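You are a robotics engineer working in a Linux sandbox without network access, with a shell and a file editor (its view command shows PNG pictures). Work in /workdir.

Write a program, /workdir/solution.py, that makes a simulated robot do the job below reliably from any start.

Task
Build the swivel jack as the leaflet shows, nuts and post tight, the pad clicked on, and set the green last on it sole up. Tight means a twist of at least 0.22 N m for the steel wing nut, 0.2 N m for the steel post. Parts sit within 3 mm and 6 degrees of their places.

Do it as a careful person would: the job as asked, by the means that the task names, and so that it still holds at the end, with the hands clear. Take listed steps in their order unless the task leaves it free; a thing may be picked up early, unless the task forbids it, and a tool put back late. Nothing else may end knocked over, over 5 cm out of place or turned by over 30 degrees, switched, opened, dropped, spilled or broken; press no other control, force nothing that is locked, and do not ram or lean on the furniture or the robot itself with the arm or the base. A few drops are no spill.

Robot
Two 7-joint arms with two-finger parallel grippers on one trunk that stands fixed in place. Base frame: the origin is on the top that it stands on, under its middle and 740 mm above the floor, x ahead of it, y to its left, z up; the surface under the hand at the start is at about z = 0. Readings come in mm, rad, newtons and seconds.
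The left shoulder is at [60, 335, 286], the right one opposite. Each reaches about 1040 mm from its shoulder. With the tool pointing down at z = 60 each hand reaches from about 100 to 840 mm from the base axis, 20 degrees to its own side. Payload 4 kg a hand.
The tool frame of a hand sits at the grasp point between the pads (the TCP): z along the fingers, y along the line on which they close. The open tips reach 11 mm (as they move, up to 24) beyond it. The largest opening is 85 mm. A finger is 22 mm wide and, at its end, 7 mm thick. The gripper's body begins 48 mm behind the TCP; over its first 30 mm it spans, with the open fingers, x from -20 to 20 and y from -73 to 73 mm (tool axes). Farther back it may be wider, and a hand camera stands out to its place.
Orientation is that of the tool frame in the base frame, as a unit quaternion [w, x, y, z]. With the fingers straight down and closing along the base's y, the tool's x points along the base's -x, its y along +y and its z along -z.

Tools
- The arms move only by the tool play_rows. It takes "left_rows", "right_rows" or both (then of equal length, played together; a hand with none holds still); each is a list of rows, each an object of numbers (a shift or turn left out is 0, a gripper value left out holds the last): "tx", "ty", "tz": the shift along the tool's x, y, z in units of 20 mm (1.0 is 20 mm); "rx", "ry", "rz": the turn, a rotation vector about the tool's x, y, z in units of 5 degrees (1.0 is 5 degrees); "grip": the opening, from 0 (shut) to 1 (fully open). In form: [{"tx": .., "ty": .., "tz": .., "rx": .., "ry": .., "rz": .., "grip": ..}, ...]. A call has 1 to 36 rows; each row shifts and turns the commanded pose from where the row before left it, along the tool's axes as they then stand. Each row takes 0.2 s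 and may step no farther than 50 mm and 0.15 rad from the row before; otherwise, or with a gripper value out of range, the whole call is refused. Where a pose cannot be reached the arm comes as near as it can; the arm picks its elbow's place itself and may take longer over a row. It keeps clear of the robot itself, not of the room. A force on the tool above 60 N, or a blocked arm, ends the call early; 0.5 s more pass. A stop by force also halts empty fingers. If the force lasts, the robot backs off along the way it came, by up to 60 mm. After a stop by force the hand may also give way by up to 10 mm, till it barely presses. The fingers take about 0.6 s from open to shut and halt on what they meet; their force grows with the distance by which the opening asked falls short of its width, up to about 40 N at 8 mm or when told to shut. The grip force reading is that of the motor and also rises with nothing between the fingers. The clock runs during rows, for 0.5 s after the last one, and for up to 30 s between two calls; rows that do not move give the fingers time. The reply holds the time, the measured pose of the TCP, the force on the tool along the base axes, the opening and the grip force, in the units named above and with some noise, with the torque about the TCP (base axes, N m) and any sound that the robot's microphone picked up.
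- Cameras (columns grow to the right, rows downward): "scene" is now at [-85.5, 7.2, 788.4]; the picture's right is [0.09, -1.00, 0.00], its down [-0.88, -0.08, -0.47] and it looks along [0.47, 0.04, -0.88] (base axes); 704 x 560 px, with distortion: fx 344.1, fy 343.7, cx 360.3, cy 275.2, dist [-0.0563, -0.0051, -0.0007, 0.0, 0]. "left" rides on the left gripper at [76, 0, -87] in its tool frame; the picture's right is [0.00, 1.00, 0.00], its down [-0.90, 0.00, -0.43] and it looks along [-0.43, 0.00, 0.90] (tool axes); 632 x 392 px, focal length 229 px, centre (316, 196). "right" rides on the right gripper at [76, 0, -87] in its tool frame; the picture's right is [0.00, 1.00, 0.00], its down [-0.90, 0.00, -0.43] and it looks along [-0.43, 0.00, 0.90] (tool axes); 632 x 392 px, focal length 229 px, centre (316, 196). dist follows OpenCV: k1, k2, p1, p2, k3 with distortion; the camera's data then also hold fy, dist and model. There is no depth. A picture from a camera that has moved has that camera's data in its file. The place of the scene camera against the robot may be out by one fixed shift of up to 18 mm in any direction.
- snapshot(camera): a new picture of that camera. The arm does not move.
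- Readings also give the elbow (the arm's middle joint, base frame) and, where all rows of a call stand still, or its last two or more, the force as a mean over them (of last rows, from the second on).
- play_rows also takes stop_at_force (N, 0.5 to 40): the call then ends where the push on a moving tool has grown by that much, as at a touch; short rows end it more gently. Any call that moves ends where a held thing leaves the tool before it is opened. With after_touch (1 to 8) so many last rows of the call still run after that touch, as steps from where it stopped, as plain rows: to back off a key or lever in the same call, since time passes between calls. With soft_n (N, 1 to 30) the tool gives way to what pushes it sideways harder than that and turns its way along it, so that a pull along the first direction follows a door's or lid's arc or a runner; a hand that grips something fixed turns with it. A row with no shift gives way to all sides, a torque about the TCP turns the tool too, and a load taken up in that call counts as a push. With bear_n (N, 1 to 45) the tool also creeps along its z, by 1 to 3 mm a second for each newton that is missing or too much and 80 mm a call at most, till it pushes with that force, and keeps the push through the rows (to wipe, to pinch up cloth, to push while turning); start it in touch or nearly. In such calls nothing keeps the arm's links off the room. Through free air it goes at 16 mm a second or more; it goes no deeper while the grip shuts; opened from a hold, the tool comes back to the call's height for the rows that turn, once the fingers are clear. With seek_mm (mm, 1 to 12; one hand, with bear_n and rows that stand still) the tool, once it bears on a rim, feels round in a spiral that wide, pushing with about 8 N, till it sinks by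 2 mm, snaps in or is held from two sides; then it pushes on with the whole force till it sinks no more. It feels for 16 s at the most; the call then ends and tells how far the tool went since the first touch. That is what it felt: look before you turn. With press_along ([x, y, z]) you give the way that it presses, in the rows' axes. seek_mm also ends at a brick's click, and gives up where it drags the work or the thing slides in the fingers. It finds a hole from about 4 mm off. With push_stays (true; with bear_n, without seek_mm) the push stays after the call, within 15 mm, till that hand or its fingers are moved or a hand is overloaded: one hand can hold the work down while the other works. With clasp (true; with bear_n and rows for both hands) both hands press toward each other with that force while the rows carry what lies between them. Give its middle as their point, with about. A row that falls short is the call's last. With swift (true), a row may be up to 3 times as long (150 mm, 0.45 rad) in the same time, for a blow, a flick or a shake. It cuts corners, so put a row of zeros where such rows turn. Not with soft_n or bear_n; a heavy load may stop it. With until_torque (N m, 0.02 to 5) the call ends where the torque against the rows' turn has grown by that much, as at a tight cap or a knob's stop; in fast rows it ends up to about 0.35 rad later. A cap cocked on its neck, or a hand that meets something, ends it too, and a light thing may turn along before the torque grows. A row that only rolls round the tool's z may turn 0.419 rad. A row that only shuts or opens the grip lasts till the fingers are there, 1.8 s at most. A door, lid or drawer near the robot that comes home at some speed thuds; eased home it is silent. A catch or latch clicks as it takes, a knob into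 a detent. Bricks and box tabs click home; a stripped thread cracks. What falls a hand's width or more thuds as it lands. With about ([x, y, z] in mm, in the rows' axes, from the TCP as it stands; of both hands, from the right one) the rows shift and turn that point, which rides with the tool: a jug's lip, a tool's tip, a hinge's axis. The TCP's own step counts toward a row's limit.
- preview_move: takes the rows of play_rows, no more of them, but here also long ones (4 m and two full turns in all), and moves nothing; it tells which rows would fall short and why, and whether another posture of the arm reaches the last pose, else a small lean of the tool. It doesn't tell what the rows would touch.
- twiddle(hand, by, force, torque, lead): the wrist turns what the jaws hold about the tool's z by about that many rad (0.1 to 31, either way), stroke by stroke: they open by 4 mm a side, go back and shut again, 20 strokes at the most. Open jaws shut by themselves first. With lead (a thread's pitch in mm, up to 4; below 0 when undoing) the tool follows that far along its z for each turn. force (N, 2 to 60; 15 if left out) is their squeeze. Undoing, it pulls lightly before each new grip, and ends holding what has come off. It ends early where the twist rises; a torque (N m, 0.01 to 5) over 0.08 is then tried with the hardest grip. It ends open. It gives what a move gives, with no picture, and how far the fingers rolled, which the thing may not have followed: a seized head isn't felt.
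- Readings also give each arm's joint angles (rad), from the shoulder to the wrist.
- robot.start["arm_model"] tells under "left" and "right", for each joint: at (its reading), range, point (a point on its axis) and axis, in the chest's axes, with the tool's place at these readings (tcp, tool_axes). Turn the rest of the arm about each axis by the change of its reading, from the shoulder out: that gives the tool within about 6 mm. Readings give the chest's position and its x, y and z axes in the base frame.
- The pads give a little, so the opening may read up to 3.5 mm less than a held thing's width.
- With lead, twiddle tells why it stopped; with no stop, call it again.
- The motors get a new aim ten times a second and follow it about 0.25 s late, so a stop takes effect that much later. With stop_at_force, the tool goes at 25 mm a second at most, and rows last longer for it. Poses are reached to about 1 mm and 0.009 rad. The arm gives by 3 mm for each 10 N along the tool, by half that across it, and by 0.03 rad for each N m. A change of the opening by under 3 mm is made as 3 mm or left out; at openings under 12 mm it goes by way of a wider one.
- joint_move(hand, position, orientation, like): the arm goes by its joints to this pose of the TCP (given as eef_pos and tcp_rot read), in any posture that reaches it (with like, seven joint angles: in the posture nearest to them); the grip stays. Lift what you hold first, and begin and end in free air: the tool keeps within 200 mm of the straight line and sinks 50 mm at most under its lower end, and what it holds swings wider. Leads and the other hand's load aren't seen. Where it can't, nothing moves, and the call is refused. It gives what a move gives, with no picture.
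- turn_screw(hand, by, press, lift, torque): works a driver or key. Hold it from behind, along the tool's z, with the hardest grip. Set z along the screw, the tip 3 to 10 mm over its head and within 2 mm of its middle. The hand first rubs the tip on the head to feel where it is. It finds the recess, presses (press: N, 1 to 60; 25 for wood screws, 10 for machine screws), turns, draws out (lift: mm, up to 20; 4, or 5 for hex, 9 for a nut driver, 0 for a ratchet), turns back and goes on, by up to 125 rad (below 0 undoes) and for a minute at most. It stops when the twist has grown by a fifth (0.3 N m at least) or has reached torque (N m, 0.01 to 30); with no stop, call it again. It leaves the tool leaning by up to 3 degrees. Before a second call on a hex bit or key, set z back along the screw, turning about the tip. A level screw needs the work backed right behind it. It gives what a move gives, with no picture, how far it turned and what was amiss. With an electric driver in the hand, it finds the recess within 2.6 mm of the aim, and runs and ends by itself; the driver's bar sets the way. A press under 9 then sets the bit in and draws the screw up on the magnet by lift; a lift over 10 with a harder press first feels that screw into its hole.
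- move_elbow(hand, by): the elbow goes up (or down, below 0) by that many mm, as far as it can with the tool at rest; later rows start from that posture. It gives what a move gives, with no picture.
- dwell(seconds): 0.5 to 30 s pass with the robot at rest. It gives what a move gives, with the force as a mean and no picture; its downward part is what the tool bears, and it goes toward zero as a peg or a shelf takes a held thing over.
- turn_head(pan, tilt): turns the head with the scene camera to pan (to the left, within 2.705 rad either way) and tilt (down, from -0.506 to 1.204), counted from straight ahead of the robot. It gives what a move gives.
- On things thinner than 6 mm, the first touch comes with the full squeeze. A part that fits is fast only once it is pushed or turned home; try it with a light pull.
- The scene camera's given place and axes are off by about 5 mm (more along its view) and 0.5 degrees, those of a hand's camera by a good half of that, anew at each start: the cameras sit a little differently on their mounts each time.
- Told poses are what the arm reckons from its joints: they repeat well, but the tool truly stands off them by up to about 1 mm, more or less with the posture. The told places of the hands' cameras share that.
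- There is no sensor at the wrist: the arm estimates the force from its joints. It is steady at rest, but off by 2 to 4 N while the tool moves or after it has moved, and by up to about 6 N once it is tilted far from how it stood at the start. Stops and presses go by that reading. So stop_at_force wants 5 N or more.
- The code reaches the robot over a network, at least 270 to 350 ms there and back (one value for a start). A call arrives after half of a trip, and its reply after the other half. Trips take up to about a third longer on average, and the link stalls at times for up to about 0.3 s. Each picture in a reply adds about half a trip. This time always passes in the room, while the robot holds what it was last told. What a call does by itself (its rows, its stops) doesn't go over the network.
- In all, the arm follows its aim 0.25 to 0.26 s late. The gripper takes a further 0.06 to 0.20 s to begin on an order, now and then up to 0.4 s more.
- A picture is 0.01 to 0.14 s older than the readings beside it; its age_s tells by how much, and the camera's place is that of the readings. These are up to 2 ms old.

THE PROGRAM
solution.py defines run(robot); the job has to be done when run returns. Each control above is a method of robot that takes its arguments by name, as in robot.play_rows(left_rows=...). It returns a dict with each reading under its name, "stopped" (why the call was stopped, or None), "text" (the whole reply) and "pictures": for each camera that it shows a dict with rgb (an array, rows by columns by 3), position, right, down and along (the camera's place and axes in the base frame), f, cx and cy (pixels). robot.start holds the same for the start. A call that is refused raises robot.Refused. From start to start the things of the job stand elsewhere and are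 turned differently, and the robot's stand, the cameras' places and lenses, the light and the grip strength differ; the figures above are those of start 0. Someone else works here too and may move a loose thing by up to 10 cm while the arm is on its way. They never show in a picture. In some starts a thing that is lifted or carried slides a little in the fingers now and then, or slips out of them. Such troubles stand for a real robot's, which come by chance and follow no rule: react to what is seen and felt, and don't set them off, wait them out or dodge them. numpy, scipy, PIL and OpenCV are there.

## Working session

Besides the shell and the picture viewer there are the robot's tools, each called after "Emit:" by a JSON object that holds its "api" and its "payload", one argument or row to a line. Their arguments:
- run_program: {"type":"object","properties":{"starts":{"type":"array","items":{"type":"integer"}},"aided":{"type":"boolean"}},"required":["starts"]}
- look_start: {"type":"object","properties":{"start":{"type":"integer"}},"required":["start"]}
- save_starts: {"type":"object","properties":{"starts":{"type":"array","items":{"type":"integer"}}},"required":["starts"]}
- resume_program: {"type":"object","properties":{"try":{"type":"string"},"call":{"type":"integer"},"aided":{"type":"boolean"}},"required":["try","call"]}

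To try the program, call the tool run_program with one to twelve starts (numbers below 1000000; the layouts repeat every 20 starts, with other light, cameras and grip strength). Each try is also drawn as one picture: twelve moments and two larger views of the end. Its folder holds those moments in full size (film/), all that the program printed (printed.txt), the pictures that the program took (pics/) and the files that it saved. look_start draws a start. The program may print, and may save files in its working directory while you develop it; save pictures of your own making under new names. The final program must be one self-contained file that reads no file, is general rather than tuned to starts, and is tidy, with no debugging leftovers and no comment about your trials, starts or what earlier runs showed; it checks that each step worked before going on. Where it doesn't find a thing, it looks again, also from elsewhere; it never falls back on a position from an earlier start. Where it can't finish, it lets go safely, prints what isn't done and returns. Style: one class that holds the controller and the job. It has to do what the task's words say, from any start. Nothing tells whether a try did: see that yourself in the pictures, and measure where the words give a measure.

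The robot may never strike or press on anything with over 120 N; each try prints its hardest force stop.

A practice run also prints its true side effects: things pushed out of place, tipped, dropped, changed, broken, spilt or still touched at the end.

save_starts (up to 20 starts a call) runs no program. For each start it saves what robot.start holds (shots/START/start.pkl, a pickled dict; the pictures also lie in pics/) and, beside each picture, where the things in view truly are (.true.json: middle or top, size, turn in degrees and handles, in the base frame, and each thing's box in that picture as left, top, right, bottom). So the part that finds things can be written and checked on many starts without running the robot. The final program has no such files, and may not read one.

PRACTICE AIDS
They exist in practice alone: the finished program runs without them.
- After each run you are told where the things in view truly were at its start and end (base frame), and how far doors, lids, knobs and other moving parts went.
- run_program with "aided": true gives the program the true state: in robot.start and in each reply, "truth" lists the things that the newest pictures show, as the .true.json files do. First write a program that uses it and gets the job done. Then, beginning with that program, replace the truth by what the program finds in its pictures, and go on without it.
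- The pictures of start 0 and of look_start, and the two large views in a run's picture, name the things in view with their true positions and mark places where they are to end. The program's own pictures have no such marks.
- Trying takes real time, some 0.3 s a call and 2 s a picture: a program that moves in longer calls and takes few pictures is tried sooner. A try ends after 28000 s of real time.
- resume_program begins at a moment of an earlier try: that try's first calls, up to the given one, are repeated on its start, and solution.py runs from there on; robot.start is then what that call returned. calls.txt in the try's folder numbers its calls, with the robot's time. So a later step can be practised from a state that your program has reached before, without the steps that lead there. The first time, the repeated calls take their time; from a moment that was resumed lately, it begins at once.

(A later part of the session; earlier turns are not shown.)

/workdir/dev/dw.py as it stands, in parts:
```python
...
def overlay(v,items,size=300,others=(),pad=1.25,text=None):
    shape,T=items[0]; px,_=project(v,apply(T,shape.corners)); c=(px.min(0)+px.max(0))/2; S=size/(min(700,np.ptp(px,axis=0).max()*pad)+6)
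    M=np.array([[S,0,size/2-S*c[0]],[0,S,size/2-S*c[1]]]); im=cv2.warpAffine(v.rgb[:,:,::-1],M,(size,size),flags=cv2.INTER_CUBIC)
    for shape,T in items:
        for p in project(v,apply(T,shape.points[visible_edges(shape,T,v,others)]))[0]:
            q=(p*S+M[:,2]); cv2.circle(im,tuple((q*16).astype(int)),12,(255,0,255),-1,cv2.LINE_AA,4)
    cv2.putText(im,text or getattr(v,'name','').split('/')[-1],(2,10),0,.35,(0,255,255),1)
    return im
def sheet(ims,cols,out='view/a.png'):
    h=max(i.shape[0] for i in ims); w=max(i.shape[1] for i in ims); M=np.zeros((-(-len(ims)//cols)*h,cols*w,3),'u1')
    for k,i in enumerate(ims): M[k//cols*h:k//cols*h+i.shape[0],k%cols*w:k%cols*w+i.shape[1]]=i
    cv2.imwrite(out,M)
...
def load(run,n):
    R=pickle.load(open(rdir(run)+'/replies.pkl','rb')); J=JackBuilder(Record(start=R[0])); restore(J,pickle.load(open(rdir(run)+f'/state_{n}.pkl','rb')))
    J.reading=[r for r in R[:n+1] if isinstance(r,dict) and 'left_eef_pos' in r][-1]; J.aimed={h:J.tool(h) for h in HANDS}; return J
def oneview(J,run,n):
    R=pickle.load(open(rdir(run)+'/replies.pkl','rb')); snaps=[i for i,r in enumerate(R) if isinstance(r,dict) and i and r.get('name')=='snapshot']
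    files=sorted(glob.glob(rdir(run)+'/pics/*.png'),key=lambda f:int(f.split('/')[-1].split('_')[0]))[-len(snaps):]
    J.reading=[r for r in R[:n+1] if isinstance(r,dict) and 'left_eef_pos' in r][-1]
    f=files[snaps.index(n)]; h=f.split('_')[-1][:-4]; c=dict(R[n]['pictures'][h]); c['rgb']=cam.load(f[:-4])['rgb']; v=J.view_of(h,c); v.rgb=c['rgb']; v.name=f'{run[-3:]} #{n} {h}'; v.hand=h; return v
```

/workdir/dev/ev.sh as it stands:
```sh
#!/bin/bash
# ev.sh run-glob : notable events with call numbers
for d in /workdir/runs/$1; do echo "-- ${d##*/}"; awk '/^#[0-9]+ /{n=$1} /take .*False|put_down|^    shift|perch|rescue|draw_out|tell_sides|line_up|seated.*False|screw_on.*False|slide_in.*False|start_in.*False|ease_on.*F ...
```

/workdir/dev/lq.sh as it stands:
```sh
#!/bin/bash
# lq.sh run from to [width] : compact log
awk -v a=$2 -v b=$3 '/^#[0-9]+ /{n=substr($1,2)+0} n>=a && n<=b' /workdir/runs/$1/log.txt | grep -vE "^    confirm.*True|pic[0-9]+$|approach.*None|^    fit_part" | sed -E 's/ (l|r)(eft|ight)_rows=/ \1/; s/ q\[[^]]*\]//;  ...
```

Emit:
{"api": "run_program", "payload": {
  "starts": [228,242,245,247,249,251,253,254,257,258]
}}

```text
start 228: the program ran to its end; ended at 1797 s after 832 calls; force stops 0; side effects: none; picture: runs/050_start228/film.png
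truly, at the start (base frame, mm): spindle foot middle [253.0, 308.0, 40.0], turned -90.0 degrees; steel washer middle [223.0, 485.0, 22.0], turned -90.0 degrees; steel washer middle [273.0, 485.0, 22.0], turned -90.0 degrees; index block middle [176.0, 440.0, 25.0], turned 102.0 degrees; brass bearing ring middle [15.0, -203.0, 4.0], turned 137.0 degrees; swivel arm middle [420.0, 179.0, 63.0], turned 116.0 degrees; black collar middle [158.0, -75.0, 11.0], turned -78.0 degrees; brass last pin middle [438.0, -77.0, 33.0], turned -90.0 degrees; red index pin middle [371.0, 24.0, 21.0], turned -78.0 degrees; long toe sleeve middle [420.0, -290.0, 41.0], turned -41.0 degrees; yellow spacer middle [254.0, -301.0, 17.0], turned -91.0 degrees; yellow spacer middle [294.0, -176.0, 17.0], turned 151.0 degrees; toe saddle middle [473.0, -221.0, 23.0], turned 16.0 degrees; green last middle [453.0, 507.0, 66.0], turned 62.0 degrees; steel wing nut middle [123.0, -11.0, 9.0], turned 61.0 degrees; steel wing nut middle [185.0, -150.0, 21.0], turned -175.0 degrees
truly, at the end (base frame, mm): spindle foot middle [252.0, 183.0, 52.0], turned -90.0 degrees; steel washer middle [305.0, 183.0, 36.0], turned -101.0 degrees; steel washer middle [199.0, 183.0, 36.0], turned -105.0 degrees; index block middle [251.0, 95.0, 37.0], turned 90.0 degrees; brass bearing ring middle [252.0, 182.0, 46.0], turned 154.0 degrees; swivel arm middle [252.0, 115.0, 101.0], turned -90.0 degrees; black collar middle [251.0, 182.0, 68.0], turned -78.0 degrees; brass last pin middle [252.0, 183.0, 107.0], turned -90.0 degrees; red index pin middle [252.0, 94.0, 60.0], turned -56.0 degrees; long toe sleeve middle [252.0, 43.0, 93.0], turned -40.0 degrees; green last middle [251.0, 118.0, 154.0], turned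 -90.0 degrees; steel wing nut middle [304.0, 183.0, 48.0], turned 134.0 degrees; steel wing nut middle [198.0, 183.0, 48.0], turned -125.0 degrees; steel post middle [252.0, 183.0, 86.0], turned 80.0 degrees; far heel margin middle [342.0, -773.0, 186.0], turned to 74.5 degrees (shut 0.0, open 80.0); near heel margin middle [283.0, -773.0, 186.0], turned to 77.1 degrees (shut 0.0, open 80.0)
truly, parts that move: far heel margin turns from 0 (shut) to 80 (open) degrees: 74.5 at the start, 74.5 to 74.5 on the way, 74.5 at the end; near heel margin turns from 0 (shut) to 80 (open) degrees: 77.1 at the start, 77.1 to 77.1 on the way, 77.1 at the end
The jack is built and the last sits on it.

start 242: the program ran to its end; ended at 1411 s after 709 calls; force stops 0; side effects: none; picture: runs/050_start242/film.png
truly, at the start (base frame, mm): spindle foot middle [303.0, 308.0, 40.0], turned -90.0 degrees; steel washer middle [273.0, 485.0, 22.0], turned -90.0 degrees; steel washer middle [323.0, 485.0, 22.0], turned -90.0 degrees; index block middle [353.0, 411.0, 25.0], turned 78.0 degrees; brass bearing ring middle [140.0, -190.0, 4.0], turned 14.0 degrees; swivel arm middle [414.0, 97.0, 63.0], turned -88.0 degrees; black collar middle [366.0, -189.0, 16.0], turned 121.0 degrees; brass last pin middle [488.0, -77.0, 33.0], turned -90.0 degrees; red index pin middle [492.0, -191.0, 21.0], turned -62.0 degrees; long toe sleeve middle [481.0, -36.0, 41.0], turned 68.0 degrees; yellow spacer middle [167.0, 37.0, 5.0], turned -38.0 degrees; yellow spacer middle [211.0, -114.0, 12.0], turned -67.0 degrees; toe saddle middle [432.0, -296.0, 23.0], turned -80.0 degrees; green last middle [459.0, 377.0, 66.0], turned -90.0 degrees; steel wing nut middle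 [326.0, -71.0, 20.0], turned 73.0 degrees; steel wing nut middle [283.0, -163.0, 20.0], turned 56.0 degrees
truly, at the end (base frame, mm): spindle foot middle [302.0, 183.0, 52.0], turned -90.0 degrees; steel washer middle [354.0, 183.0, 36.0], turned -91.0 degrees; steel washer middle [248.0, 183.0, 36.0], turned -91.0 degrees; index block middle [302.0, 95.0, 37.0], turned -90.0 degrees; brass bearing ring middle [302.0, 183.0, 46.0], turned 10.0 degrees; swivel arm middle [302.0, 116.0, 101.0], turned -90.0 degrees; black collar middle [302.0, 183.0, 68.0], turned 120.0 degrees; brass last pin middle [301.0, 182.0, 107.0], turned -88.0 degrees; red index pin middle [302.0, 95.0, 60.0], turned -85.0 degrees; long toe sleeve middle [303.0, 43.0, 93.0], turned 68.0 degrees; green last middle [300.0, 117.0, 154.0], turned -91.0 degrees; steel wing nut middle [249.0, 183.0, 48.0], turned 116.0 degrees; steel wing nut middle [355.0, 183.0, 48.0], turned 130.0 degrees; steel post middle [302.0, 183.0, 86.0], turned 41.0 degrees; near heel margin middle [333.0, -773.0, 186.0], turned to 77.1 degrees (shut 0.0, open 80.0); far heel margin middle [392.0, -773.0, 186.0], turned to 74.5 degrees (shut 0.0, open 80.0)
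truly, parts that move: near heel margin turns from 0 (shut) to 80 (open) degrees: 77.1 at the start, 77.1 to 77.1 on the way, 77.1 at the end; far heel margin turns from 0 (shut) to 80 (open) degrees: 74.5 at the start, 74.5 to 74.5 on the way, 74.5 at the end
The jack is built and the last sits on it.

start 245: the program ran to its end; ended at 1540 s after 749 calls; force stops 0; side effects: none; picture: runs/050_start245/film.png
truly, at the start (base frame, mm): spindle foot middle [253.0, 358.0, 40.0], turned -90.0 degrees; index block middle [202.0, 483.0, 25.0], turned -77.0 degrees; brass bearing ring middle [223.0, -224.0, 16.0], turned -76.0 degrees; swivel arm middle [412.0, 219.0, 63.0], turned -71.0 degrees; black collar middle [128.0, -82.0, 4.0], turned -153.0 degrees; brass last pin middle [438.0, -27.0, 33.0], turned -90.0 degrees; red index pin middle [395.0, 27.0, 21.0], turned 122.0 degrees; long toe sleeve middle [407.0, 80.0, 41.0], turned -92.0 degrees; yellow spacer middle [292.0, -224.0, 17.0], turned -34.0 degrees; yellow spacer middle [251.0, -4.0, 17.0], turned 40.0 degrees; toe saddle middle [441.0, -272.0, 16.0], turned -171.0 degrees; green last middle [406.0, 499.0, 66.0], turned 100.0 degrees; steel wing nut middle [132.0, 22.0, 9.0], turned 178.0 degrees; steel wing nut middle [206.0, -60.0, 21.0], turned 149.0 degrees; steel post middle [117.0, 73.0, 14.0], turned 159.0 degrees; rubber toe pad middle [347.0, -125.0, 18.0], turned -117.0 degrees
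truly, at the end (base frame, mm): spindle foot middle [251.0, 233.0, 52.0], turned -90.0 degrees; steel washer middle [303.0, 232.0, 36.0], turned -90.0 degrees; steel washer middle [198.0, 233.0, 36.0], turned -112.0 degrees; index block middle [250.0, 144.0, 37.0], turned -90.0 degrees; brass bearing ring middle [251.0, 233.0, 46.0], turned -136.0 degrees; swivel arm middle [251.0, 166.0, 101.0], turned -90.0 degrees; black collar middle [251.0, 233.0, 68.0], turned -152.0 degrees; brass last pin middle [250.0, 233.0, 107.0], turned -90.0 degrees; red index pin middle [250.0, 145.0, 60.0], turned 80.0 degrees; long toe sleeve middle [250.0, 93.0, 93.0], turned -91.0 degrees; green last middle [250.0, 168.0, 154.0], turned -90.0 degrees; steel wing nut middle [303.0, 233.0, 48.0], turned -148.0 degrees; steel wing nut middle [197.0, 233.0, 48.0], turned -128.0 degrees; steel post middle [251.0, 233.0, 86.0], turned 157.0 degrees; far heel margin middle [342.0, -723.0, 186.0], turned to 74.5 degrees (shut 0.0, open 80.0); near heel margin middle [283.0, -723.0, 186.0], turned to 77.1 degrees (shut 0.0, open 80.0)
truly, parts that move: far heel margin turns from 0 (shut) to 80 (open) degrees: 74.5 at the start, 74.5 to 74.5 on the way, 74.5 at the end; near heel margin turns from 0 (shut) to 80 (open) degrees: 77.1 at the start, 77.1 to 77.1 on the way, 77.1 at the end
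The jack is built and the last sits on it.

start 247: the program ran to its end; ended at 2239 s after 980 calls; force stops 0; side effects: none; picture: runs/050_start247/film.png
truly, at the start (base frame, mm): spindle foot middle [303.0, 308.0, 40.0], turned -90.0 degrees; steel washer middle [273.0, 485.0, 22.0], turned -90.0 degrees; steel washer middle [323.0, 485.0, 22.0], turned -90.0 degrees; index block middle [294.0, 551.0, 20.0], turned -111.0 degrees; brass bearing ring middle [219.0, -253.0, 16.0], turned -170.0 degrees; swivel arm middle [472.0, 150.0, 63.0], turned -97.0 degrees; black collar middle [339.0, -246.0, 16.0], turned 148.0 degrees; brass last pin middle [488.0, -77.0, 33.0], turned -90.0 degrees; red index pin middle [415.0, 4.0, 21.0], turned 166.0 degrees; long toe sleeve middle [430.0, -115.0, 41.0], turned -136.0 degrees; yellow spacer middle [344.0, -39.0, 17.0], turned -4.0 degrees; yellow spacer middle [204.0, -63.0, 5.0], turned -145.0 degrees; toe saddle middle [486.0, -265.0, 23.0], turned -35.0 degrees; green last middle [424.0, 480.0, 66.0], turned 93.0 degrees; steel wing nut middle [156.0, -126.0, 8.0], turned -112.0 degrees; steel wing nut middle [265.0, -58.0, 20.0], turned 36.0 degrees
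truly, at the end (base frame, mm): spindle foot middle [302.0, 183.0, 52.0], turned -90.0 degrees; steel washer middle [355.0, 184.0, 36.0], turned -90.0 degrees; steel washer middle [248.0, 183.0, 36.0], turned -98.0 degrees; index block middle [301.0, 95.0, 37.0], turned -90.0 degrees; brass bearing ring middle [301.0, 183.0, 46.0], turned 161.0 degrees; swivel arm middle [301.0, 116.0, 101.0], turned -90.0 degrees; black collar middle [302.0, 183.0, 68.0], turned 147.0 degrees; brass last pin middle [301.0, 183.0, 107.0], turned -90.0 degrees; red index pin middle [301.0, 96.0, 60.0], turned -101.0 degrees; long toe sleeve middle [301.0, 44.0, 93.0], turned -136.0 degrees; green last middle [297.0, 117.0, 154.0], turned -92.0 degrees; steel wing nut middle [248.0, 183.0, 48.0], turned -97.0 degrees; steel wing nut middle [354.0, 183.0, 48.0], turned -141.0 degrees; steel post middle [302.0, 183.0, 86.0], turned 38.0 degrees; near heel margin middle [333.0, -773.0, 186.0], turned to 77.1 degrees (shut 0.0, open 80.0); far heel margin middle [392.0, -773.0, 186.0], turned to 74.5 degrees (shut 0.0, open 80.0)
truly, parts that move: near heel margin turns from 0 (shut) to 80 (open) degrees: 77.1 at the start, 77.1 to 77.1 on the way, 77.1 at the end; far heel margin turns from 0 (shut) to 80 (open) degrees: 74.5 at the start, 74.5 to 74.5 on the way, 74.5 at the end
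The jack is built and the last sits on it.

start 249: the program ran to its end; ended at 1593 s after 771 calls; force stops 0; side effects: none; picture: runs/050_start249/film.png
truly, at the start (base frame, mm): spindle foot middle [253.0, 258.0, 40.0], turned -90.0 degrees; steel washer middle [223.0, 435.0, 22.0], turned -90.0 degrees; steel washer middle [273.0, 435.0, 22.0], turned -90.0 degrees; index block middle [246.0, 476.0, 25.0], turned 83.0 degrees; brass bearing ring middle [177.0, -299.0, 16.0], turned -169.0 degrees; swivel arm middle [405.0, 150.0, 63.0], turned -98.0 degrees; black collar middle [98.0, -205.0, 4.0], turned -60.0 degrees; brass last pin middle [438.0, -127.0, 33.0], turned -90.0 degrees; red index pin middle [465.0, -225.0, 21.0], turned 45.0 degrees; long toe sleeve middle [440.0, -82.0, 41.0], turned 67.0 degrees; yellow spacer middle [178.0, -113.0, 17.0], turned -95.0 degrees; yellow spacer middle [161.0, -211.0, 13.0], turned 103.0 degrees; toe saddle middle [444.0, -312.0, 23.0], turned -56.0 degrees; green last middle [456.0, 440.0, 66.0], turned 134.0 degrees; steel wing nut middle [313.0, -310.0, 21.0], turned -155.0 degrees; steel wing nut middle [279.0, -247.0, 21.0], turned -169.0 degrees
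truly, at the end (base frame, mm): spindle foot middle [251.0, 132.0, 52.0], turned -90.0 degrees; steel washer middle [305.0, 133.0, 36.0], turned -90.0 degrees; steel washer middle [198.0, 133.0, 36.0], turned -90.0 degrees; index block middle [251.0, 45.0, 37.0], turned 90.0 degrees; brass bearing ring middle [250.0, 132.0, 46.0], turned -150.0 degrees; swivel arm middle [251.0, 65.0, 101.0], turned -90.0 degrees; black collar middle [250.0, 132.0, 68.0], turned -61.0 degrees; brass last pin middle [251.0, 133.0, 107.0], turned -91.0 degrees; red index pin middle [251.0, 44.0, 60.0], turned 91.0 degrees; long toe sleeve middle [251.0, -7.0, 93.0], turned 66.0 degrees; yellow spacer middle [251.0, -7.0, 127.0], turned -95.0 degrees; green last middle [249.0, 68.0, 154.0], turned -90.0 degrees; steel wing nut middle [304.0, 133.0, 48.0], turned -134.0 degrees; steel wing nut middle [198.0, 133.0, 48.0], turned -120.0 degrees; steel post middle [251.0, 132.0, 86.0], turned -28.0 degrees; far heel margin middle [342.0, -823.0, 186.0], turned to 74.5 degrees (shut 0.0, open 80.0)
truly, parts that move: far heel margin turns from 0 (shut) to 80 (open) degrees: 74.5 at the start, 74.5 to 74.5 on the way, 74.5 at the end
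The jack is built and the last sits on it.

start 251: the program ran to its end; ended at 1366 s after 681 calls; force stops 0; side effects: none; picture: runs/050_start251/film.png
truly, at the start (base frame, mm): spindle foot middle [253.0, 408.0, 40.0], turned -90.0 degrees; steel washer middle [223.0, 585.0, 22.0], turned -90.0 degrees; steel washer middle [273.0, 585.0, 22.0], turned -90.0 degrees; brass bearing ring middle [207.0, -194.0, 16.0], turned 108.0 degrees; swivel arm middle [421.0, 134.0, 63.0], turned 107.0 degrees; black collar middle [252.0, -128.0, 16.0], turned -101.0 degrees; brass last pin middle [438.0, 23.0, 33.0], turned -90.0 degrees; red index pin middle [454.0, -164.0, 21.0], turned -12.0 degrees; long toe sleeve middle [402.0, -6.0, 41.0], turned -30.0 degrees; yellow spacer middle [303.0, -77.0, 17.0], turned 126.0 degrees; yellow spacer middle [169.0, -22.0, 17.0], turned -103.0 degrees; toe saddle middle [439.0, -229.0, 16.0], turned 125.0 degrees; green last middle [475.0, 531.0, 66.0], turned 2.0 degrees; steel wing nut middle [210.0, 35.0, 21.0], turned 135.0 degrees; steel wing nut middle [239.0, -13.0, 21.0], turned 2.0 degrees; steel post middle [146.0, 41.0, 14.0], turned 146.0 degrees
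truly, at the end (base frame, mm): spindle foot middle [251.0, 283.0, 52.0], turned -90.0 degrees; steel washer middle [198.0, 283.0, 36.0], turned -89.0 degrees; steel washer middle [304.0, 283.0, 36.0], turned -90.0 degrees; index block middle [250.0, 195.0, 37.0], turned -90.0 degrees; brass bearing ring middle [251.0, 284.0, 46.0], turned -133.0 degrees; swivel arm middle [251.0, 216.0, 101.0], turned -90.0 degrees; black collar middle [251.0, 284.0, 68.0], turned -101.0 degrees; brass last pin middle [251.0, 283.0, 107.0], turned -150.0 degrees; red index pin middle [251.0, 196.0, 60.0], turned 101.0 degrees; long toe sleeve middle [252.0, 144.0, 93.0], turned -30.0 degrees; yellow spacer middle [251.0, 144.0, 127.0], turned -103.0 degrees; green last middle [250.0, 219.0, 154.0], turned -90.0 degrees; steel wing nut middle [304.0, 283.0, 48.0], turned 44.0 degrees; steel wing nut middle [198.0, 283.0, 48.0], turned -3.0 degrees; steel post middle [251.0, 283.0, 86.0], turned 148.0 degrees; far heel margin middle [342.0, -673.0, 186.0], turned to 74.5 degrees (shut 0.0, open 80.0)
truly, parts that move: far heel margin turns from 0 (shut) to 80 (open) degrees: 74.5 at the start, 74.5 to 74.5 on the way, 74.5 at the end
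The jack is built and the last sits on it.

start 253: the program ran to its end; ended at 1907 s after 801 calls; force stops 0; side effects: none; picture: runs/050_start253/film.png
truly, at the start (base frame, mm): spindle foot middle [303.0, 308.0, 40.0], turned -90.0 degrees; steel washer middle [273.0, 485.0, 22.0], turned -90.0 degrees; steel washer middle [323.0, 485.0, 22.0], turned -90.0 degrees; index block middle [298.0, 403.0, 25.0], turned -90.0 degrees; brass bearing ring middle [91.0, -181.0, 4.0], turned -179.0 degrees; swivel arm middle [448.0, 115.0, 63.0], turned -90.0 degrees; black collar middle [362.0, -181.0, 16.0], turned 13.0 degrees; brass last pin middle [488.0, -77.0, 33.0], turned -90.0 degrees; red index pin middle [494.0, 200.0, 21.0], turned -3.0 degrees; long toe sleeve middle [452.0, -244.0, 41.0], turned -137.0 degrees; yellow spacer middle [161.0, -38.0, 5.0], turned -74.0 degrees; yellow spacer middle [291.0, -163.0, 17.0], turned -26.0 degrees; toe saddle middle [403.0, -272.0, 23.0], turned -90.0 degrees; green last middle [478.0, 417.0, 66.0], turned -94.0 degrees; steel wing nut middle [229.0, -131.0, 21.0], turned -98.0 degrees; steel wing nut middle [180.0, -100.0, 9.0], turned -99.0 degrees
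truly, at the end (base frame, mm): spindle foot middle [301.0, 184.0, 52.0], turned -90.0 degrees; steel washer middle [353.0, 183.0, 36.0], turned -90.0 degrees; steel washer middle [247.0, 184.0, 36.0], turned -90.0 degrees; index block middle [298.0, 93.0, 43.0], turned -95.0 degrees; brass bearing ring middle [301.0, 183.0, 46.0], turned 106.0 degrees; swivel arm middle [296.0, 119.0, 107.0], turned -94.0 degrees; black collar middle [301.0, 184.0, 69.0], turned -57.0 degrees; brass last pin middle [301.0, 184.0, 109.0], turned -78.0 degrees; red index pin middle [295.0, 97.0, 68.0], turned 51.0 degrees; long toe sleeve middle [373.0, -97.0, 41.0], turned -38.0 degrees; yellow spacer middle [161.0, -38.0, 5.0], turned -74.0 degrees; yellow spacer middle [291.0, -163.0, 17.0], turned -26.0 degrees; toe saddle middle [403.0, -272.0, 23.0], turned -90.0 degrees; green last middle [478.0, 417.0, 66.0], turned -94.0 degrees; steel wing nut middle [248.0, 183.0, 48.0], turned -61.0 degrees; steel wing nut middle [354.0, 182.0, 48.0], turned 36.0 degrees
Stopped because the sleeve could not be put in its place. Not fitted: last, saddle, pad, spacer, sleeve.

start 254: the program ran to its end; ended at 1586 s after 739 calls; force stops 0; side effects: none; picture: runs/050_start254/film.png
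truly, at the start (base frame, mm): spindle foot middle [253.0, 358.0, 40.0], turned -90.0 degrees; steel washer middle [223.0, 535.0, 22.0], turned -90.0 degrees; steel washer middle [273.0, 535.0, 22.0], turned -90.0 degrees; index block middle [366.0, 597.0, 22.0], turned 124.0 degrees; brass bearing ring middle [40.0, -178.0, 4.0], turned 83.0 degrees; swivel arm middle [398.0, 165.0, 63.0], turned -90.0 degrees; black collar middle [289.0, -145.0, 16.0], turned -154.0 degrees; brass last pin middle [438.0, -27.0, 33.0], turned -90.0 degrees; red index pin middle [432.0, 35.0, 21.0], turned 105.0 degrees; long toe sleeve middle [389.0, -100.0, 41.0], turned 8.0 degrees; yellow spacer middle [114.0, -121.0, 5.0], turned 102.0 degrees; yellow spacer middle [184.0, -98.0, 17.0], turned -158.0 degrees; toe saddle middle [422.0, -197.0, 23.0], turned -155.0 degrees; green last middle [417.0, 402.0, 66.0], turned 85.0 degrees; steel wing nut middle [127.0, 77.0, 9.0], turned 72.0 degrees; steel wing nut middle [149.0, 0.0, 9.0], turned -102.0 degrees
truly, at the end (base frame, mm): spindle foot middle [251.0, 233.0, 52.0], turned -90.0 degrees; steel washer middle [304.0, 233.0, 36.0], turned -91.0 degrees; steel washer middle [198.0, 233.0, 36.0], turned -114.0 degrees; index block middle [251.0, 145.0, 37.0], turned 90.0 degrees; brass bearing ring middle [252.0, 233.0, 46.0], turned 143.0 degrees; swivel arm middle [251.0, 166.0, 101.0], turned -90.0 degrees; black collar middle [251.0, 234.0, 68.0], turned -154.0 degrees; brass last pin middle [252.0, 233.0, 107.0], turned -88.0 degrees; red index pin middle [251.0, 145.0, 60.0], turned 100.0 degrees; long toe sleeve middle [251.0, 94.0, 93.0], turned 8.0 degrees; yellow spacer middle [251.0, 94.0, 127.0], turned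 102.0 degrees; yellow spacer middle [251.0, 93.0, 137.0], turned -157.0 degrees; green last middle [251.0, 168.0, 154.0], turned -90.0 degrees; steel wing nut middle [198.0, 233.0, 48.0], turned -122.0 degrees; steel wing nut middle [304.0, 233.0, 48.0], turned -140.0 degrees; steel post middle [251.0, 233.0, 86.0], turned 122.0 degrees
The jack is built and the last sits on it.

start 257: the program ran to its end; ended at 1526 s after 741 calls; force stops 0; side effects: none; picture: runs/050_start257/film.png
truly, at the start (base frame, mm): spindle foot middle [303.0, 358.0, 40.0], turned -90.0 degrees; steel washer middle [273.0, 535.0, 22.0], turned -90.0 degrees; steel washer middle [323.0, 535.0, 22.0], turned -90.0 degrees; index block middle [203.0, 487.0, 22.0], turned -43.0 degrees; brass bearing ring middle [91.0, -185.0, 4.0], turned 41.0 degrees; swivel arm middle [448.0, 165.0, 63.0], turned -90.0 degrees; black collar middle [338.0, -87.0, 16.0], turned 33.0 degrees; brass last pin middle [488.0, -27.0, 33.0], turned -90.0 degrees; red index pin middle [442.0, 0.0, 21.0], turned -105.0 degrees; long toe sleeve middle [400.0, 83.0, 41.0], turned -77.0 degrees; yellow spacer middle [187.0, -15.0, 5.0], turned -63.0 degrees; yellow spacer middle [125.0, -38.0, 5.0], turned 117.0 degrees; toe saddle middle [409.0, -163.0, 23.0], turned -134.0 degrees; green last middle [559.0, 498.0, 63.0], turned -46.0 degrees; steel wing nut middle [199.0, 84.0, 9.0], turned 69.0 degrees; steel wing nut middle [272.0, -75.0, 21.0], turned 156.0 degrees
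truly, at the end (base frame, mm): spindle foot middle [301.0, 232.0, 52.0], turned -90.0 degrees; steel washer middle [353.0, 232.0, 36.0], turned -90.0 degrees; steel washer middle [248.0, 232.0, 36.0], turned -90.0 degrees; index block middle [301.0, 145.0, 37.0], turned -90.0 degrees; brass bearing ring middle [301.0, 232.0, 46.0], turned 41.0 degrees; swivel arm middle [301.0, 165.0, 101.0], turned -90.0 degrees; black collar middle [301.0, 232.0, 68.0], turned 30.0 degrees; brass last pin middle [301.0, 232.0, 107.0], turned -90.0 degrees; red index pin middle [301.0, 144.0, 60.0], turned -66.0 degrees; long toe sleeve middle [301.0, 93.0, 93.0], turned -77.0 degrees; yellow spacer middle [301.0, 93.0, 127.0], turned 117.0 degrees; green last middle [301.0, 168.0, 154.0], turned -90.0 degrees; steel wing nut middle [354.0, 233.0, 48.0], turned 141.0 degrees; steel wing nut middle [248.0, 233.0, 48.0], turned -120.0 degrees; steel post middle [301.0, 232.0, 86.0], turned 92.0 degrees; near heel margin middle [333.0, -723.0, 186.0], turned to 77.1 degrees (shut 0.0, open 80.0)
truly, parts that move: near heel margin turns from 0 (shut) to 80 (open) degrees: 77.1 at the start, 77.1 to 77.1 on the way, 77.1 at the end
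The jack is built and the last sits on it.

start 258: the program ran to its end; ended at 1470 s after 724 calls; force stops 0; side effects: none; picture: runs/050_start258/film.png
truly, at the start (base frame, mm): spindle foot middle [303.0, 308.0, 40.0], turned -90.0 degrees; steel washer middle [273.0, 485.0, 22.0], turned -90.0 degrees; steel washer middle [323.0, 485.0, 22.0], turned -90.0 degrees; index block middle [347.0, 426.0, 25.0], turned -91.0 degrees; brass bearing ring middle [239.0, -245.0, 16.0], turned -56.0 degrees; swivel arm middle [450.0, 139.0, 63.0], turned 125.0 degrees; black collar middle [322.0, -163.0, 16.0], turned -81.0 degrees; brass last pin middle [488.0, -77.0, 33.0], turned -90.0 degrees; red index pin middle [457.0, -158.0, 21.0], turned -94.0 degrees; long toe sleeve middle [445.0, -196.0, 41.0], turned 93.0 degrees; yellow spacer middle [146.0, -162.0, 5.0], turned -150.0 degrees; yellow spacer middle [174.0, 33.0, 5.0], turned -141.0 degrees; toe saddle middle [491.0, -238.0, 23.0], turned -174.0 degrees; green last middle [459.0, 378.0, 66.0], turned -90.0 degrees; steel wing nut middle [198.0, -66.0, 9.0], turned 91.0 degrees; steel wing nut middle [384.0, -257.0, 20.0], turned 98.0 degrees
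truly, at the end (base frame, mm): spindle foot middle [301.0, 184.0, 52.0], turned -90.0 degrees; steel washer middle [354.0, 183.0, 36.0], turned -91.0 degrees; steel washer middle [248.0, 183.0, 36.0], turned -90.0 degrees; index block middle [301.0, 95.0, 37.0], turned 90.0 degrees; brass bearing ring middle [301.0, 183.0, 46.0], turned -56.0 degrees; swivel arm middle [301.0, 116.0, 101.0], turned -90.0 degrees; black collar middle [301.0, 183.0, 68.0], turned -81.0 degrees; brass last pin middle [301.0, 184.0, 107.0], turned -91.0 degrees; red index pin middle [301.0, 95.0, 60.0], turned -124.0 degrees; long toe sleeve middle [302.0, 43.0, 93.0], turned 93.0 degrees; green last middle [300.0, 119.0, 154.0], turned -91.0 degrees; steel wing nut middle [354.0, 183.0, 48.0], turned 128.0 degrees; steel wing nut middle [248.0, 183.0, 48.0], turned 121.0 degrees; steel post middle [301.0, 184.0, 86.0], turned 71.0 degrees; near heel margin middle [334.0, -773.0, 186.0], turned to 77.1 degrees (shut 0.0, open 80.0); far heel margin middle [392.0, -773.0, 186.0], turned to 74.5 degrees (shut 0.0, open 80.0)
truly, parts that move: near heel margin turns from 0 (shut) to 80 (open) degrees: 77.1 at the start, 77.1 to 77.1 on the way, 77.1 at the end; far heel margin turns from 0 (shut) to 80 (open) degrees: 74.5 at the start, 74.5 to 74.5 on the way, 74.5 at the end
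The jack is built and the last sits on it.
```

```bash
cd /workdir; dev/ev.sh '050_*' | cut -c1-700; dev/lq.sh 050_start253 47 72 190
```

```text
-- 050_start228
#48 take_stock ; #64REFUSED joint_move it found no way there; nothing moved; #72 seek; #95 seek; #97 seek; #97 slide_in left -> False ; #297 put_down left ; #297 shift <wing nut s0.43> ; #781 seek; 
-- 050_start242
#47 take_stock ; #383 ease_on left -> False ; #543 seek; #570 take <spacer s0.66> -> False ; 
-- 050_start245
#56 take_stock ; #73REFUSED joint_move it found no way there; nothing moved; #274 put_down left ; #274 shift <wing nut s0.54> ; #599 seek; 
-- 050_start247
#47 take_stock ; #62 seek; #223 screw_on left -> False ; #227 perch left <wing nut s0.40> ; #227 rescue left <wing nut s0.40> -> False ; #479 put_down right ; #479 shift <wing nut s0.14> ; #616 ease_on right -> False ; #798 seek; #862 DROP; #863 rescue right <saddle s0.38> -> False ; #876 DROP; #877 rescue right <saddle s0.39> -> False ; 
-- 050_start249
#47 take_stock ; #363 DROP; #364 rescue right <bearing ring s0.58> -> False ; #430 take <collar s0.52> -> False ; #517 rescue left <post s0.46> -> False ; #522 put_down left ; 
-- 050_start251
#47 take_stock ; 
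-- 050_start253
#47 take_stock ; #450 DROP seek; #451 seek; #453 press_hub <swivel arm s0.50> right -> False ; #460 seek; #466 seated <index pin s0.49> right -> False ; #599 seek; #601 seek; #601 slide_in left -> False ; #609 seek; #611 seek; #611 slide_in left -> False ; #619 seek; #621 seek; #621 slide_in left -> False ; #622 rescue left <sleeve s0.39> -> False ; #627 put_down left ; #642 seek; #644 seek; #644 slide_in left -> False ; #652 seek; #654 seek; #654 slide_in left -> False ; #662 seek; #664 seek; #664 slide_in left -> False ; #665 rescue left <sleeve s0.54> -> False ; #670 put_down left ; #685 seek; #687 seek; #687 slide_in left -> False ; #695 seek; #697 seek; #697 slide_in left -> False ; #70
-- 050_start254
#47 take_stock ; #272 put_down left ; #272 shift <wing nut s0.44> ; 
-- 050_start257
#47 take_stock ; #266 put_down right ; #266 shift <wing nut s0.56> ; #431 DROP; #433 take <collar s0.58> -> False ; 
-- 050_start258
#54 take_stock ; #287 put_down left ; #287 shift <wing nut s0.55> ; 
 spot -> None <last [476.6 417.9 11.8 -93.9] s0.40> <swivel arm [448.3 183. 11.9 0.1 0.1 -89.9] s0.48> <spindle foot [302.8 308.4 11.9 89.9] s0.37> <saddle [402.8 -272.1 11.9 -0.5] s0.36> <p
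 take_stock [. . . .] -> None 
 survey -> None 
===== survey done at call 47 t 71.3
#49 t106 l14 p[296.8,404.7,103.8] F[-1.3,0.6,1.7] Mz-0.17 w85.2 
 approach <index block [297.5 403.4 11.9 90. ] s0.51> . -> <plan left.8 at[297.5 403.4 37.9] lean0 slant0 open42> 
#52 t111 l15 sf=9 p[297.8,403.0,37.2] F[-2.2,-1.0,3.5] Mz0.08 w42.4 
#53 t113 l1 p[297.6,403.1,37.5] F[-1.8,-1.2,3.3] Mz0.04 w24.1 
 held index block w24.1 in_hand [-0.1 0.1 12.1] seems [1.4 0. -1.5] turn 1.3
#55 t116 l8 sf=14 p[297.4,403.1,77.9] F[-2.2,-1.8,-0.5] Mz-0.12 w24.1 
 take -> True 
#57 t120 l11 p[302.8,95.8,97.2] F[-1.0,-1.0,1.6] Mz-0.21 w24.1 
 regard index block still [-0.1 -0.3 0.5] turn -0.6 sup 0.52
 refit_bed [-0. 0.4 -0.1] yaw-0.00 sup0.59 True
#59 t122 l3 p[302.5,95.9,63.3] F[-1.1,0.9,2.2] Mz0.11 w24.1 
#60 t124 l8 sf=9 p[301.1,95.4,49.3] F[-0.5,-0.3,6.9] Mz0.06 w24.1 
 lower h=0.5 of 12 off(tool) [-0.1 0.4]
 slide_in left . [301.2 95.8 48.8 180. 0.1 -0.1] -> True 
#61 t126 l1 p[300.2,96.2,48.5] F[-0.9,0.1,1.7] Mz-0.1 w33.1 
#62 t128 l3 p[300.2,95.6,105.4] F[-1.3,-1.9,2.2] Mz-0.05 w33.1 
 refit_bed [-0.1 -0.1 0.1] yaw-0.02 sup0.59 True
 refit index block [0.1 ] sup0.54
 seated <index block [301. 95.6 23.8 90.4] s0.51> left [301.1 95.7 23.7 90.4] -> True 
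===== fit_part index block done at call 63 t 127.9
#65 t131 l5 p[304.3,308.7,101.6] F[-0.7,-2.6,2.4] Mz-0.06 w85.2 
 approach <spindle foot [302.5 308.3 11.9 89.9] s0.34> . -> <plan left c1.2 at[304.5 308.3 36.4] lean12 slant12 open70> 
#68 t136 l15 sf=9 p[303.9,308.5,36.4] F[0.6,-1.1,2.1] Mz0.12 w70.5 
#69 t138 l1 p[303.8,308.5,36.5] F[-2.2,-2.0,2.9] Mz-0.04 w52.0 
 held spindle foot w52.0 in_hand [-2.3 0.2 -3.4] seems [-0. 0. 0.4] turn -0.2
#71 t140 l8 sf=14 p[304.4,308.4,76.5] F[-1.0,-0.1,-3.1] Mz0.08 w52.0 
 take -> True 
```

```bash
cd /workdir && dev/lq.sh 050_start253 425 520 200 | grep -v "refit_bed\|pinpoint" | head -90; ls runs/050_start253/state_*| tr '\n' ' '
```

```text
#425 t860 r5 p[490.1,146.6,107.3] F[0.1,-1.7,1.2] Mz0.18 w85.2 
#428 t865 r9 p[491.3,165.8,100.7] F[-0.7,-1.9,0.0] Mz0.01 w85.2 
 approach <index pin [494. 226. 20.9 71.6 67.8 -71.6] s0.49> . -> <plan right c4.2 at[490.7 165.9 36. ] lean36 slant54 open36> 
#431 t870 r14 sf=9 p[490.4,166.0,36.1] F[-0.8,-4.4,1.1] Mz0.13 w36.4 
#432 t871 r1 p[490.1,166.0,35.9] F[-1.0,-4.3,1.6] Mz0.14 w17.6 
 held index pin w17.6 in_hand [7.9 0.3 36.6] seems [-0.9 0. 1.3] turn -1.3
#434 t874 r8 sf=14 p[490.6,165.6,75.5] F[-0.5,-4.8,0.2] Mz0.11 w17.6 
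 take -> True 
#435 t878 move_elbow hand=right by=97.9352862104142 p[490.4,166.1,75.7] F[-1.0,-3.8,1.8] Mz0.04 w17.6 
#437 t884 r20 p[292.2,106.2,161.5] F[1.1,-1.2,-0.1] Mz0.22 w17.6 
 regard index pin still [-0.9 -0.4 0.9] turn -0.2 sup 0.56
 refit swivel arm [0.5 -0.3 0. ] sup0.45
#439 t886 r3 p[291.4,106.5,127.0] F[1.3,-0.3,0.5] Mz0.3 w17.6 
#440 t888 r8 sf=6 p[291.1,105.5,113.4] F[0.0,-1.6,0.6] Mz0.45 w17.6 
 lower h=19.3 of 30 off(tool) [-11.6 -0.6]
 start_in right . [291.3 106.3 94.1 55.7 134.9 -17.9] -> True 
#441 t889 r1 p[291.1,105.6,113.8] F[0.0,-1.5,0.7] Mz0.5 w26.4 
#442 t891 r3 p[291.4,106.0,169.1] F[0.1,-0.4,0.8] Mz0.33 w26.4 
#444 t894 r11 p[302.1,96.1,170.5] F[-0.2,-0.9,2.4] Mz0.06 w84.8 
#446 t896 r1 p[302.3,96.1,170.7] F[-0.3,-0.9,2.5] Mz0.06 w21.2 
#447 t899 r9 p[301.5,187.5,119.1] F[0.1,-2.1,0.9] Mz0.04 w21.2 
#448 t902 r12 sf=12 p[302.1,188.0,90.6] F[0.0,-4.2,9.3] Mz0.13 w21.2 
 lower h=2.5 of 28 off(tool) [0.4 0.7]
#449 t904 r3 bear_n=25 p[302.5,188.3,89.9] F[-3.4,-7.6,24.8] Mz0.2 w19.2 
#450 t906 r3 bear_n=25 seek_mm=3 p[302.0,188.3,90.3] F[-0.7,-0.6,1.6] Mz0.12 w22.0 the right tool went since the first touch: [-0.4,0.0,0.5] r3 the held thing left the tool
#451 t923 r3 bear_n=25 seek_mm=5 p[301.4,191.1,89.6] F[-1.5,-3.3,7.9] Mz0.14 w21.6 the right tool went since the first touch: [-1.5,2.9,-0.6]
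#452 t925 r5 p[300.0,187.1,146.4] F[0.2,-1.5,-0.4] Mz0.08 w21.6 
#453 t927 r1 p[300.2,186.9,145.7] F[0.2,-1.7,-0.4] Mz0.05 w85.2 
 press_hub <swivel arm [301.4 183.6 49.9 -90.6] s0.50> right [301.4 183.6 49.9 -90.6] -> False 
#455 t929 r3 p[301.6,95.7,170.0] F[-0.3,-2.9,-0.5] Mz0.14 w85.2 
 refit swivel arm [-0.4 -0.2 -0. ] sup0.27
#457 t934 c1 r11 sf=9 p[294.7,95.3,114.8] F[1.4,-2.8,0.9] Mz0.16 w45.2 
#458 t936 r1 p[294.8,95.3,114.9] F[1.7,-2.9,1.5] Mz0.11 w17.6 
#459 t937 r10 sf=9 p[296.5,95.2,114.8] F[-1.3,-2.9,0.9] Mz0.12 w17.6 r5 FORCE
#460 t947 r3 bear_n=10 seek_mm=3 p[295.4,97.9,115.0] F[1.1,-2.8,1.4] Mz0.09 w17.6 the right tool went since the first touch: [-1.2,2.8,0.3] r3 it sank and bears again,or is held from two sides
#461 t948 r1 p[295.2,98.3,114.9] F[1.1,-1.6,0.5] Mz0.13 w45.2 
#462 t950 r4 p[295.1,97.3,184.5] F[0.1,-0.3,-1.5] Mz0.14 w45.2 
 refit index pin [0. -0. 0.] sup0.13
#465 t952 r2 p[300.1,109.5,168.5] F[0.5,-1.5,0.1] Mz0.19 w85.2 
 refit index pin [-3.1 0.1 -0. ] sup0.13
 seated <index pin [297.3 95.3 33.8 -92.5] s0.49> right [300. 95.2 33.9 -90.5] -> False 
#468 t958 r20 p[334.0,-639.9,287.6] F[0.5,-0.6,0.5] Mz0.11 w85.2 
#469 t960 move_elbow hand=right by=37.46170203525725 p[334.3,-639.2,288.2] F[0.4,-1.6,1.3] Mz0.03 w85.2 
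#471 t964 l13 p[294.5,95.7,170.9] F[0.0,-0.5,5.0] Mz-0.13 w85.2 
 refit swivel arm [0.1 -0.1 -0. ] sup0.28
#473 t968 l11 sf=9 p[294.5,95.7,116.1] F[1.0,0.2,3.8] Mz0.08 w45.2 
#474 t969 l1 p[295.0,95.5,117.2] F[-0.8,-1.0,4.2] Mz0.04 w0.0 
#475 t971 l1 p[295.2,96.0,116.1] F[-0.9,0.1,2.0] Mz0.02 w44.9 
#476 t973 l5 sf=9 p[299.0,95.1,102.5] F[-2.0,-0.4,3.7] Mz-0.01 w44.9 
#477 t974 l1 p[297.8,95.7,101.9] F[-3.2,-1.1,0.4] Mz-0.14 w17.6 
#478 t976 l2 sf=9 p[297.8,95.7,101.6] F[-3.5,-0.6,2.7] Mz-0.14 w17.6 
#479 t977 l1 p[298.9,95.8,100.5] F[-2.5,1.0,2.3] Mz-0.07 w45.2 
#480 t979 l4 p[299.0,95.4,170.9] F[-2.5,1.1,1.4] Mz0.07 w45.2 
 refit index pin [-3.1 -0.1 0. ] sup0.26
 seated <index pin [296.4 95.4 33.9 -92.4] s0.49> left [299.6 95.7 33.9 -90.4] -> True 
 lock_arm <index pin [296.4 95.4 33.9 -92.4] s0.49> right [302.1 95.9 33.8 -44.9] -> True 
===== fit_part index pin done at call 481 t 978.8
#483 t982 l9 p[253.7,136.1,151.4] F[-2.1,0.2,1.0] Mz-0.07 w85.2 
 spot -> None <collar [364. 223.4 23.9 -0.9] s0.33>
#486 t987 l4 p[364.6,223.3,114.3] F[-2.5,-0.3,3.0] Mz-0.07 w85.2 
 approach <collar [363.8 223.4 23.9 -0.8] s0.27> . -> <plan left c1.0 at[363.8 223.4 49.4] lean0 slant0 open49.4> 
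#489 t993 l14 sf=9 p[363.4,223.2,49.6] F[0.2,-1.5,1.7] Mz0.1 w49.1 
#490 t995 l1 p[363.3,223.3,49.5] F[0.3,-1.2,1.8] Mz0.09 w32.0 
 held collar w32.0 in_hand [0.1 -0.1 21.7] seems [0.2 0. -0.3] turn -0.2
#492 t998 l8 sf=14 p[364.0,223.2,89.4] F[-0.1,0.6,1.3] Mz-0.1 w32.0 
 take -> True 
#494 t999 l3 p[299.0,183.6,142.1] F[-0.8,0.2,1.7] Mz-0.1 w32.0 
 regard collar still [0.1 0.4 0.5] turn -0.6 sup 0.61
 refit spindle foot [-0.1 -0.1 0. ] sup0.46
#496 t1001 l3 p[300.5,183.6,109.3] F[-0.9,1.3,1.2] Mz-0.09 w32.0 
#497 t1004 l9 sf=9 p[300.5,184.2,92.2] F[-1.9,1.2,2.8] Mz-0.01 w32.0 r9 FORCE
 lower h=2.6 of 17 off(tool) [0.4 -0.2]
 slide_in left . [300.3 183.8 89.6 -166.3 -68.7 -0.3] -> True 
#498 t1005 l1 p[300.5,184.2,92.2] F[-1.6,1.2,2.5] Mz-0.01 w40.8 
#499 t1007 l4 p[300.5,183.9,154.2] F[-1.8,0.2,2.0] Mz-0.18 w40.8 
 refit collar [-0.2 ] sup0.45
 seated <collar [300.2 184. 63.9 0. ] s0.27> left [300.4 184. 63.9 0. ] -> True 
===== fit_part collar done at call 500 t 1007.0
#502 t1011 l10 p[296.6,-71.1,102.9] F[-1.9,1.0,1.2] Mz-0.2 w85.2 
#506 t1016 l12 p[296.6,-71.1,103.7] F[-0.2,0.3,1.3] Mz-0.14 w85.2 
#509 t1020 l12 p[296.3,-71.4,103.5] F[-0.2,0.8,1.6] Mz-0.06 w85.2 
 approach <post [296.8 -70.9 11.8 3.4] s0.45> . -> <plan left.5 at[296.9 -70.5 37.8] lean0 slant0 open43.4> 
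#510 t1024 l15 sf=9 p[296.6,-70.8,37.9] F[-1.4,-0.1,1.3] Mz0.06 w43.2 
#511 t1025 l1 p[296.6,-70.4,37.5] F[-1.3,0.2,0.7] Mz0.03 w25.6 
 held post w25.6 in_hand [0.4 -0.2 12.1] seems [-1.2 0. 0.2] turn 1.2
#513 t1028 l8 sf=14 p[296.4,-70.4,78.3] F[-1.1,0.0,-0.8] Mz-0.12 w25.6 
 take -> True 
#515 t1032 l10 p[300.0,183.2,140.7] F[-1.8,0.5,2.2] Mz-0.19 w25.6 
 regard post still [-0.1 0.3 0.4] turn -0.7 sup 0.55
 refit thread [0.1 ] sup0.50
runs/050_start253/state_106.pkl runs/050_start253/state_136.pkl runs/050_start253/state_260.pkl runs/050_start253/state_369.pkl runs/050_start253/state_386.pkl runs/050_start253/state_407.pkl runs/050_start253/state_423.pkl runs/050_start253/state_47.pkl runs/050_start253/state_481.pkl runs/050_start253/state_500.pkl runs/050_start253/state_557.pkl runs/050_start253/state_584.pkl runs/050_start253/state_63.pkl runs/050_start253/state_79.pkl runs/050_start253/state_801.pkl 
```

```bash
cd /workdir && dev/lq.sh 050_start253 394 423 200 | grep -v "pinpoint"; grep -n "heard\|thud\|hardest" runs/050_start253/log.txt | head -5 | cut -c1-260; cat > /tmp/v.py <<'E'
exec(open('/workdir/dev/dw.py').read())
run='050_start253'; J=load(run,423)
ims=[]
b=[t for t in J.things if t.name=='index block'][0]
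for n in (386,407,423,438,445,456):
    v=oneview(J,run,n); ims.append(overlay(v,[(b.shape,b.T)],400,pad=1.9))
sheet(ims,3)
E
python3 /tmp/v.py
```

```text
#394 t808 r9 sf=14 p[448.6,119.2,76.9] F[-0.4,-2.5,-5.6] Mz0.05 w36.0 
 take -> True 
#396 t812 r14 p[301.2,118.8,141.9] F[1.8,-2.5,-3.6] Mz0.04 w36.0 
 regard swivel arm still [-0.7 0.3 0.2] turn 0.5 sup 0.47
 refit_bed [0.5 0.2 -0. ] yaw0.01 sup0.62 True
 refit spindle foot [0.1 0.1 0. ] sup0.40
#398 t814 r3 p[302.0,119.8,108.6] F[1.0,-1.5,-4.4] Mz0.09 w36.0 
#399 t817 r12 sf=8 p[301.9,120.3,74.9] F[-0.4,-2.3,-2.6] Mz0.06 w36.0 
 lower h=0.2 of 31 off(tool) [0.4 0.2]
 ease_on right . [301.7 119.9 74.7 -127.1 -127. -0.5] -> True 
#400 t818 r1 p[301.8,120.0,74.1] F[-0.4,-2.3,0.2] Mz0.13 w45.6 
#401 t820 r4 p[301.7,120.4,150.5] F[0.4,-1.7,1.6] Mz0.17 w45.6 
#402 t821 r1 p[302.1,119.3,149.6] F[0.5,-1.9,2.0] Mz0.07 w20.4 
#403 t824 r7 p[301.8,187.3,118.5] F[-0.4,-1.8,0.4] Mz0.18 w20.4 
#404 t827 r12 sf=12 p[302.1,188.2,88.1] F[0.5,-2.6,6.3] Mz0.1 w20.4 
 lower h=0.1 of 28 off(tool) [0.4 0.5]
#405 t829 r5 p[302.4,187.9,147.7] F[-0.2,-1.2,1.5] Mz0.07 w20.4 
#406 t831 r1 p[302.5,188.1,148.0] F[-0.4,-1.4,1.8] Mz0.06 w85.2 
 refit_bed [0.1 -0. 0.1] yaw-0.02 sup0.62 True
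 refit swivel arm [-0. -0.1 0. ] sup0.41
 seated <swivel arm [301.7 183.7 49.9 -89.9] s0.50> right [301.6 183.8 49.8 -90.1] -> True 
 press_hub <swivel arm [301.7 183.7 49.9 -89.9] s0.50> right [301.6 183.8 49.8 -90.1] -> True 
===== fit_part swivel arm done at call 407 t 830.6
#409 t836 r12 p[362.7,-180.8,103.9] F[-0.5,-0.6,0.3] Mz0.07 w85.2 
 approach <collar [362.2 -180.7 11.9 7.3] s0.49> . -> <plan right c1.0 at[362.2 -180.7 37.4] lean0 slant0 open49.4> 
#412 t842 r16 sf=9 p[362.6,-180.4,38.0] F[-0.8,-1.2,0.8] Mz0.16 w50.1 
#413 t843 r1 p[362.7,-180.4,38.4] F[-0.8,-1.3,1.0] Mz0.17 w31.2 
 held collar w31.2 in_hand [-0.2 -0.1 22.2] seems [-0.9 -0. 1.2] turn -1.5
#415 t846 r8 sf=14 p[362.8,-180.5,78.4] F[0.0,-2.7,-0.4] Mz0.15 w31.2 
 take -> True 
#417 t850 r12 p[301.8,184.1,143.1] F[-0.3,-1.8,-1.2] Mz0.1 w31.2 
 regard collar still [0.3 -0.5 -0.7] turn 0.8 sup 0.53
 refit_bed [-0.1 0.2 -0. ] yaw-0.09 sup0.58 True
 refit spindle foot [0. -0.5 0. ] sup0.50
#419 t852 r3 p[302.2,183.3,109.9] F[0.3,-1.8,1.8] Mz0.17 w31.2 
#420 t855 r9 sf=9 p[301.6,183.9,90.4] F[-0.6,-1.8,4.2] Mz0.21 w31.2 
 lower h=0.3 of 17 off(tool) [0.4 -0.3]
 slide_in right . [301.9 183.5 90.1 -127.2 -127. -0.4] -> True 
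#421 t856 r1 p[301.9,184.1,89.3] F[-0.4,-1.7,3.0] Mz0.21 w40.0 
#422 t857 r4 p[301.7,184.2,151.6] F[-0.2,-0.5,1.5] Mz0.01 w40.0 
 refit_bed [-0.1 0.1 0.1] yaw0.09 sup0.61 True
 refit collar [0. 0.2 -0. ] sup0.43
 seated <collar [301.6 183.8 64. -0.1] s0.49> right [301.8 183.5 63.9 -0.2] -> True 
===== fit_part collar done at call 423 t 857.4
```

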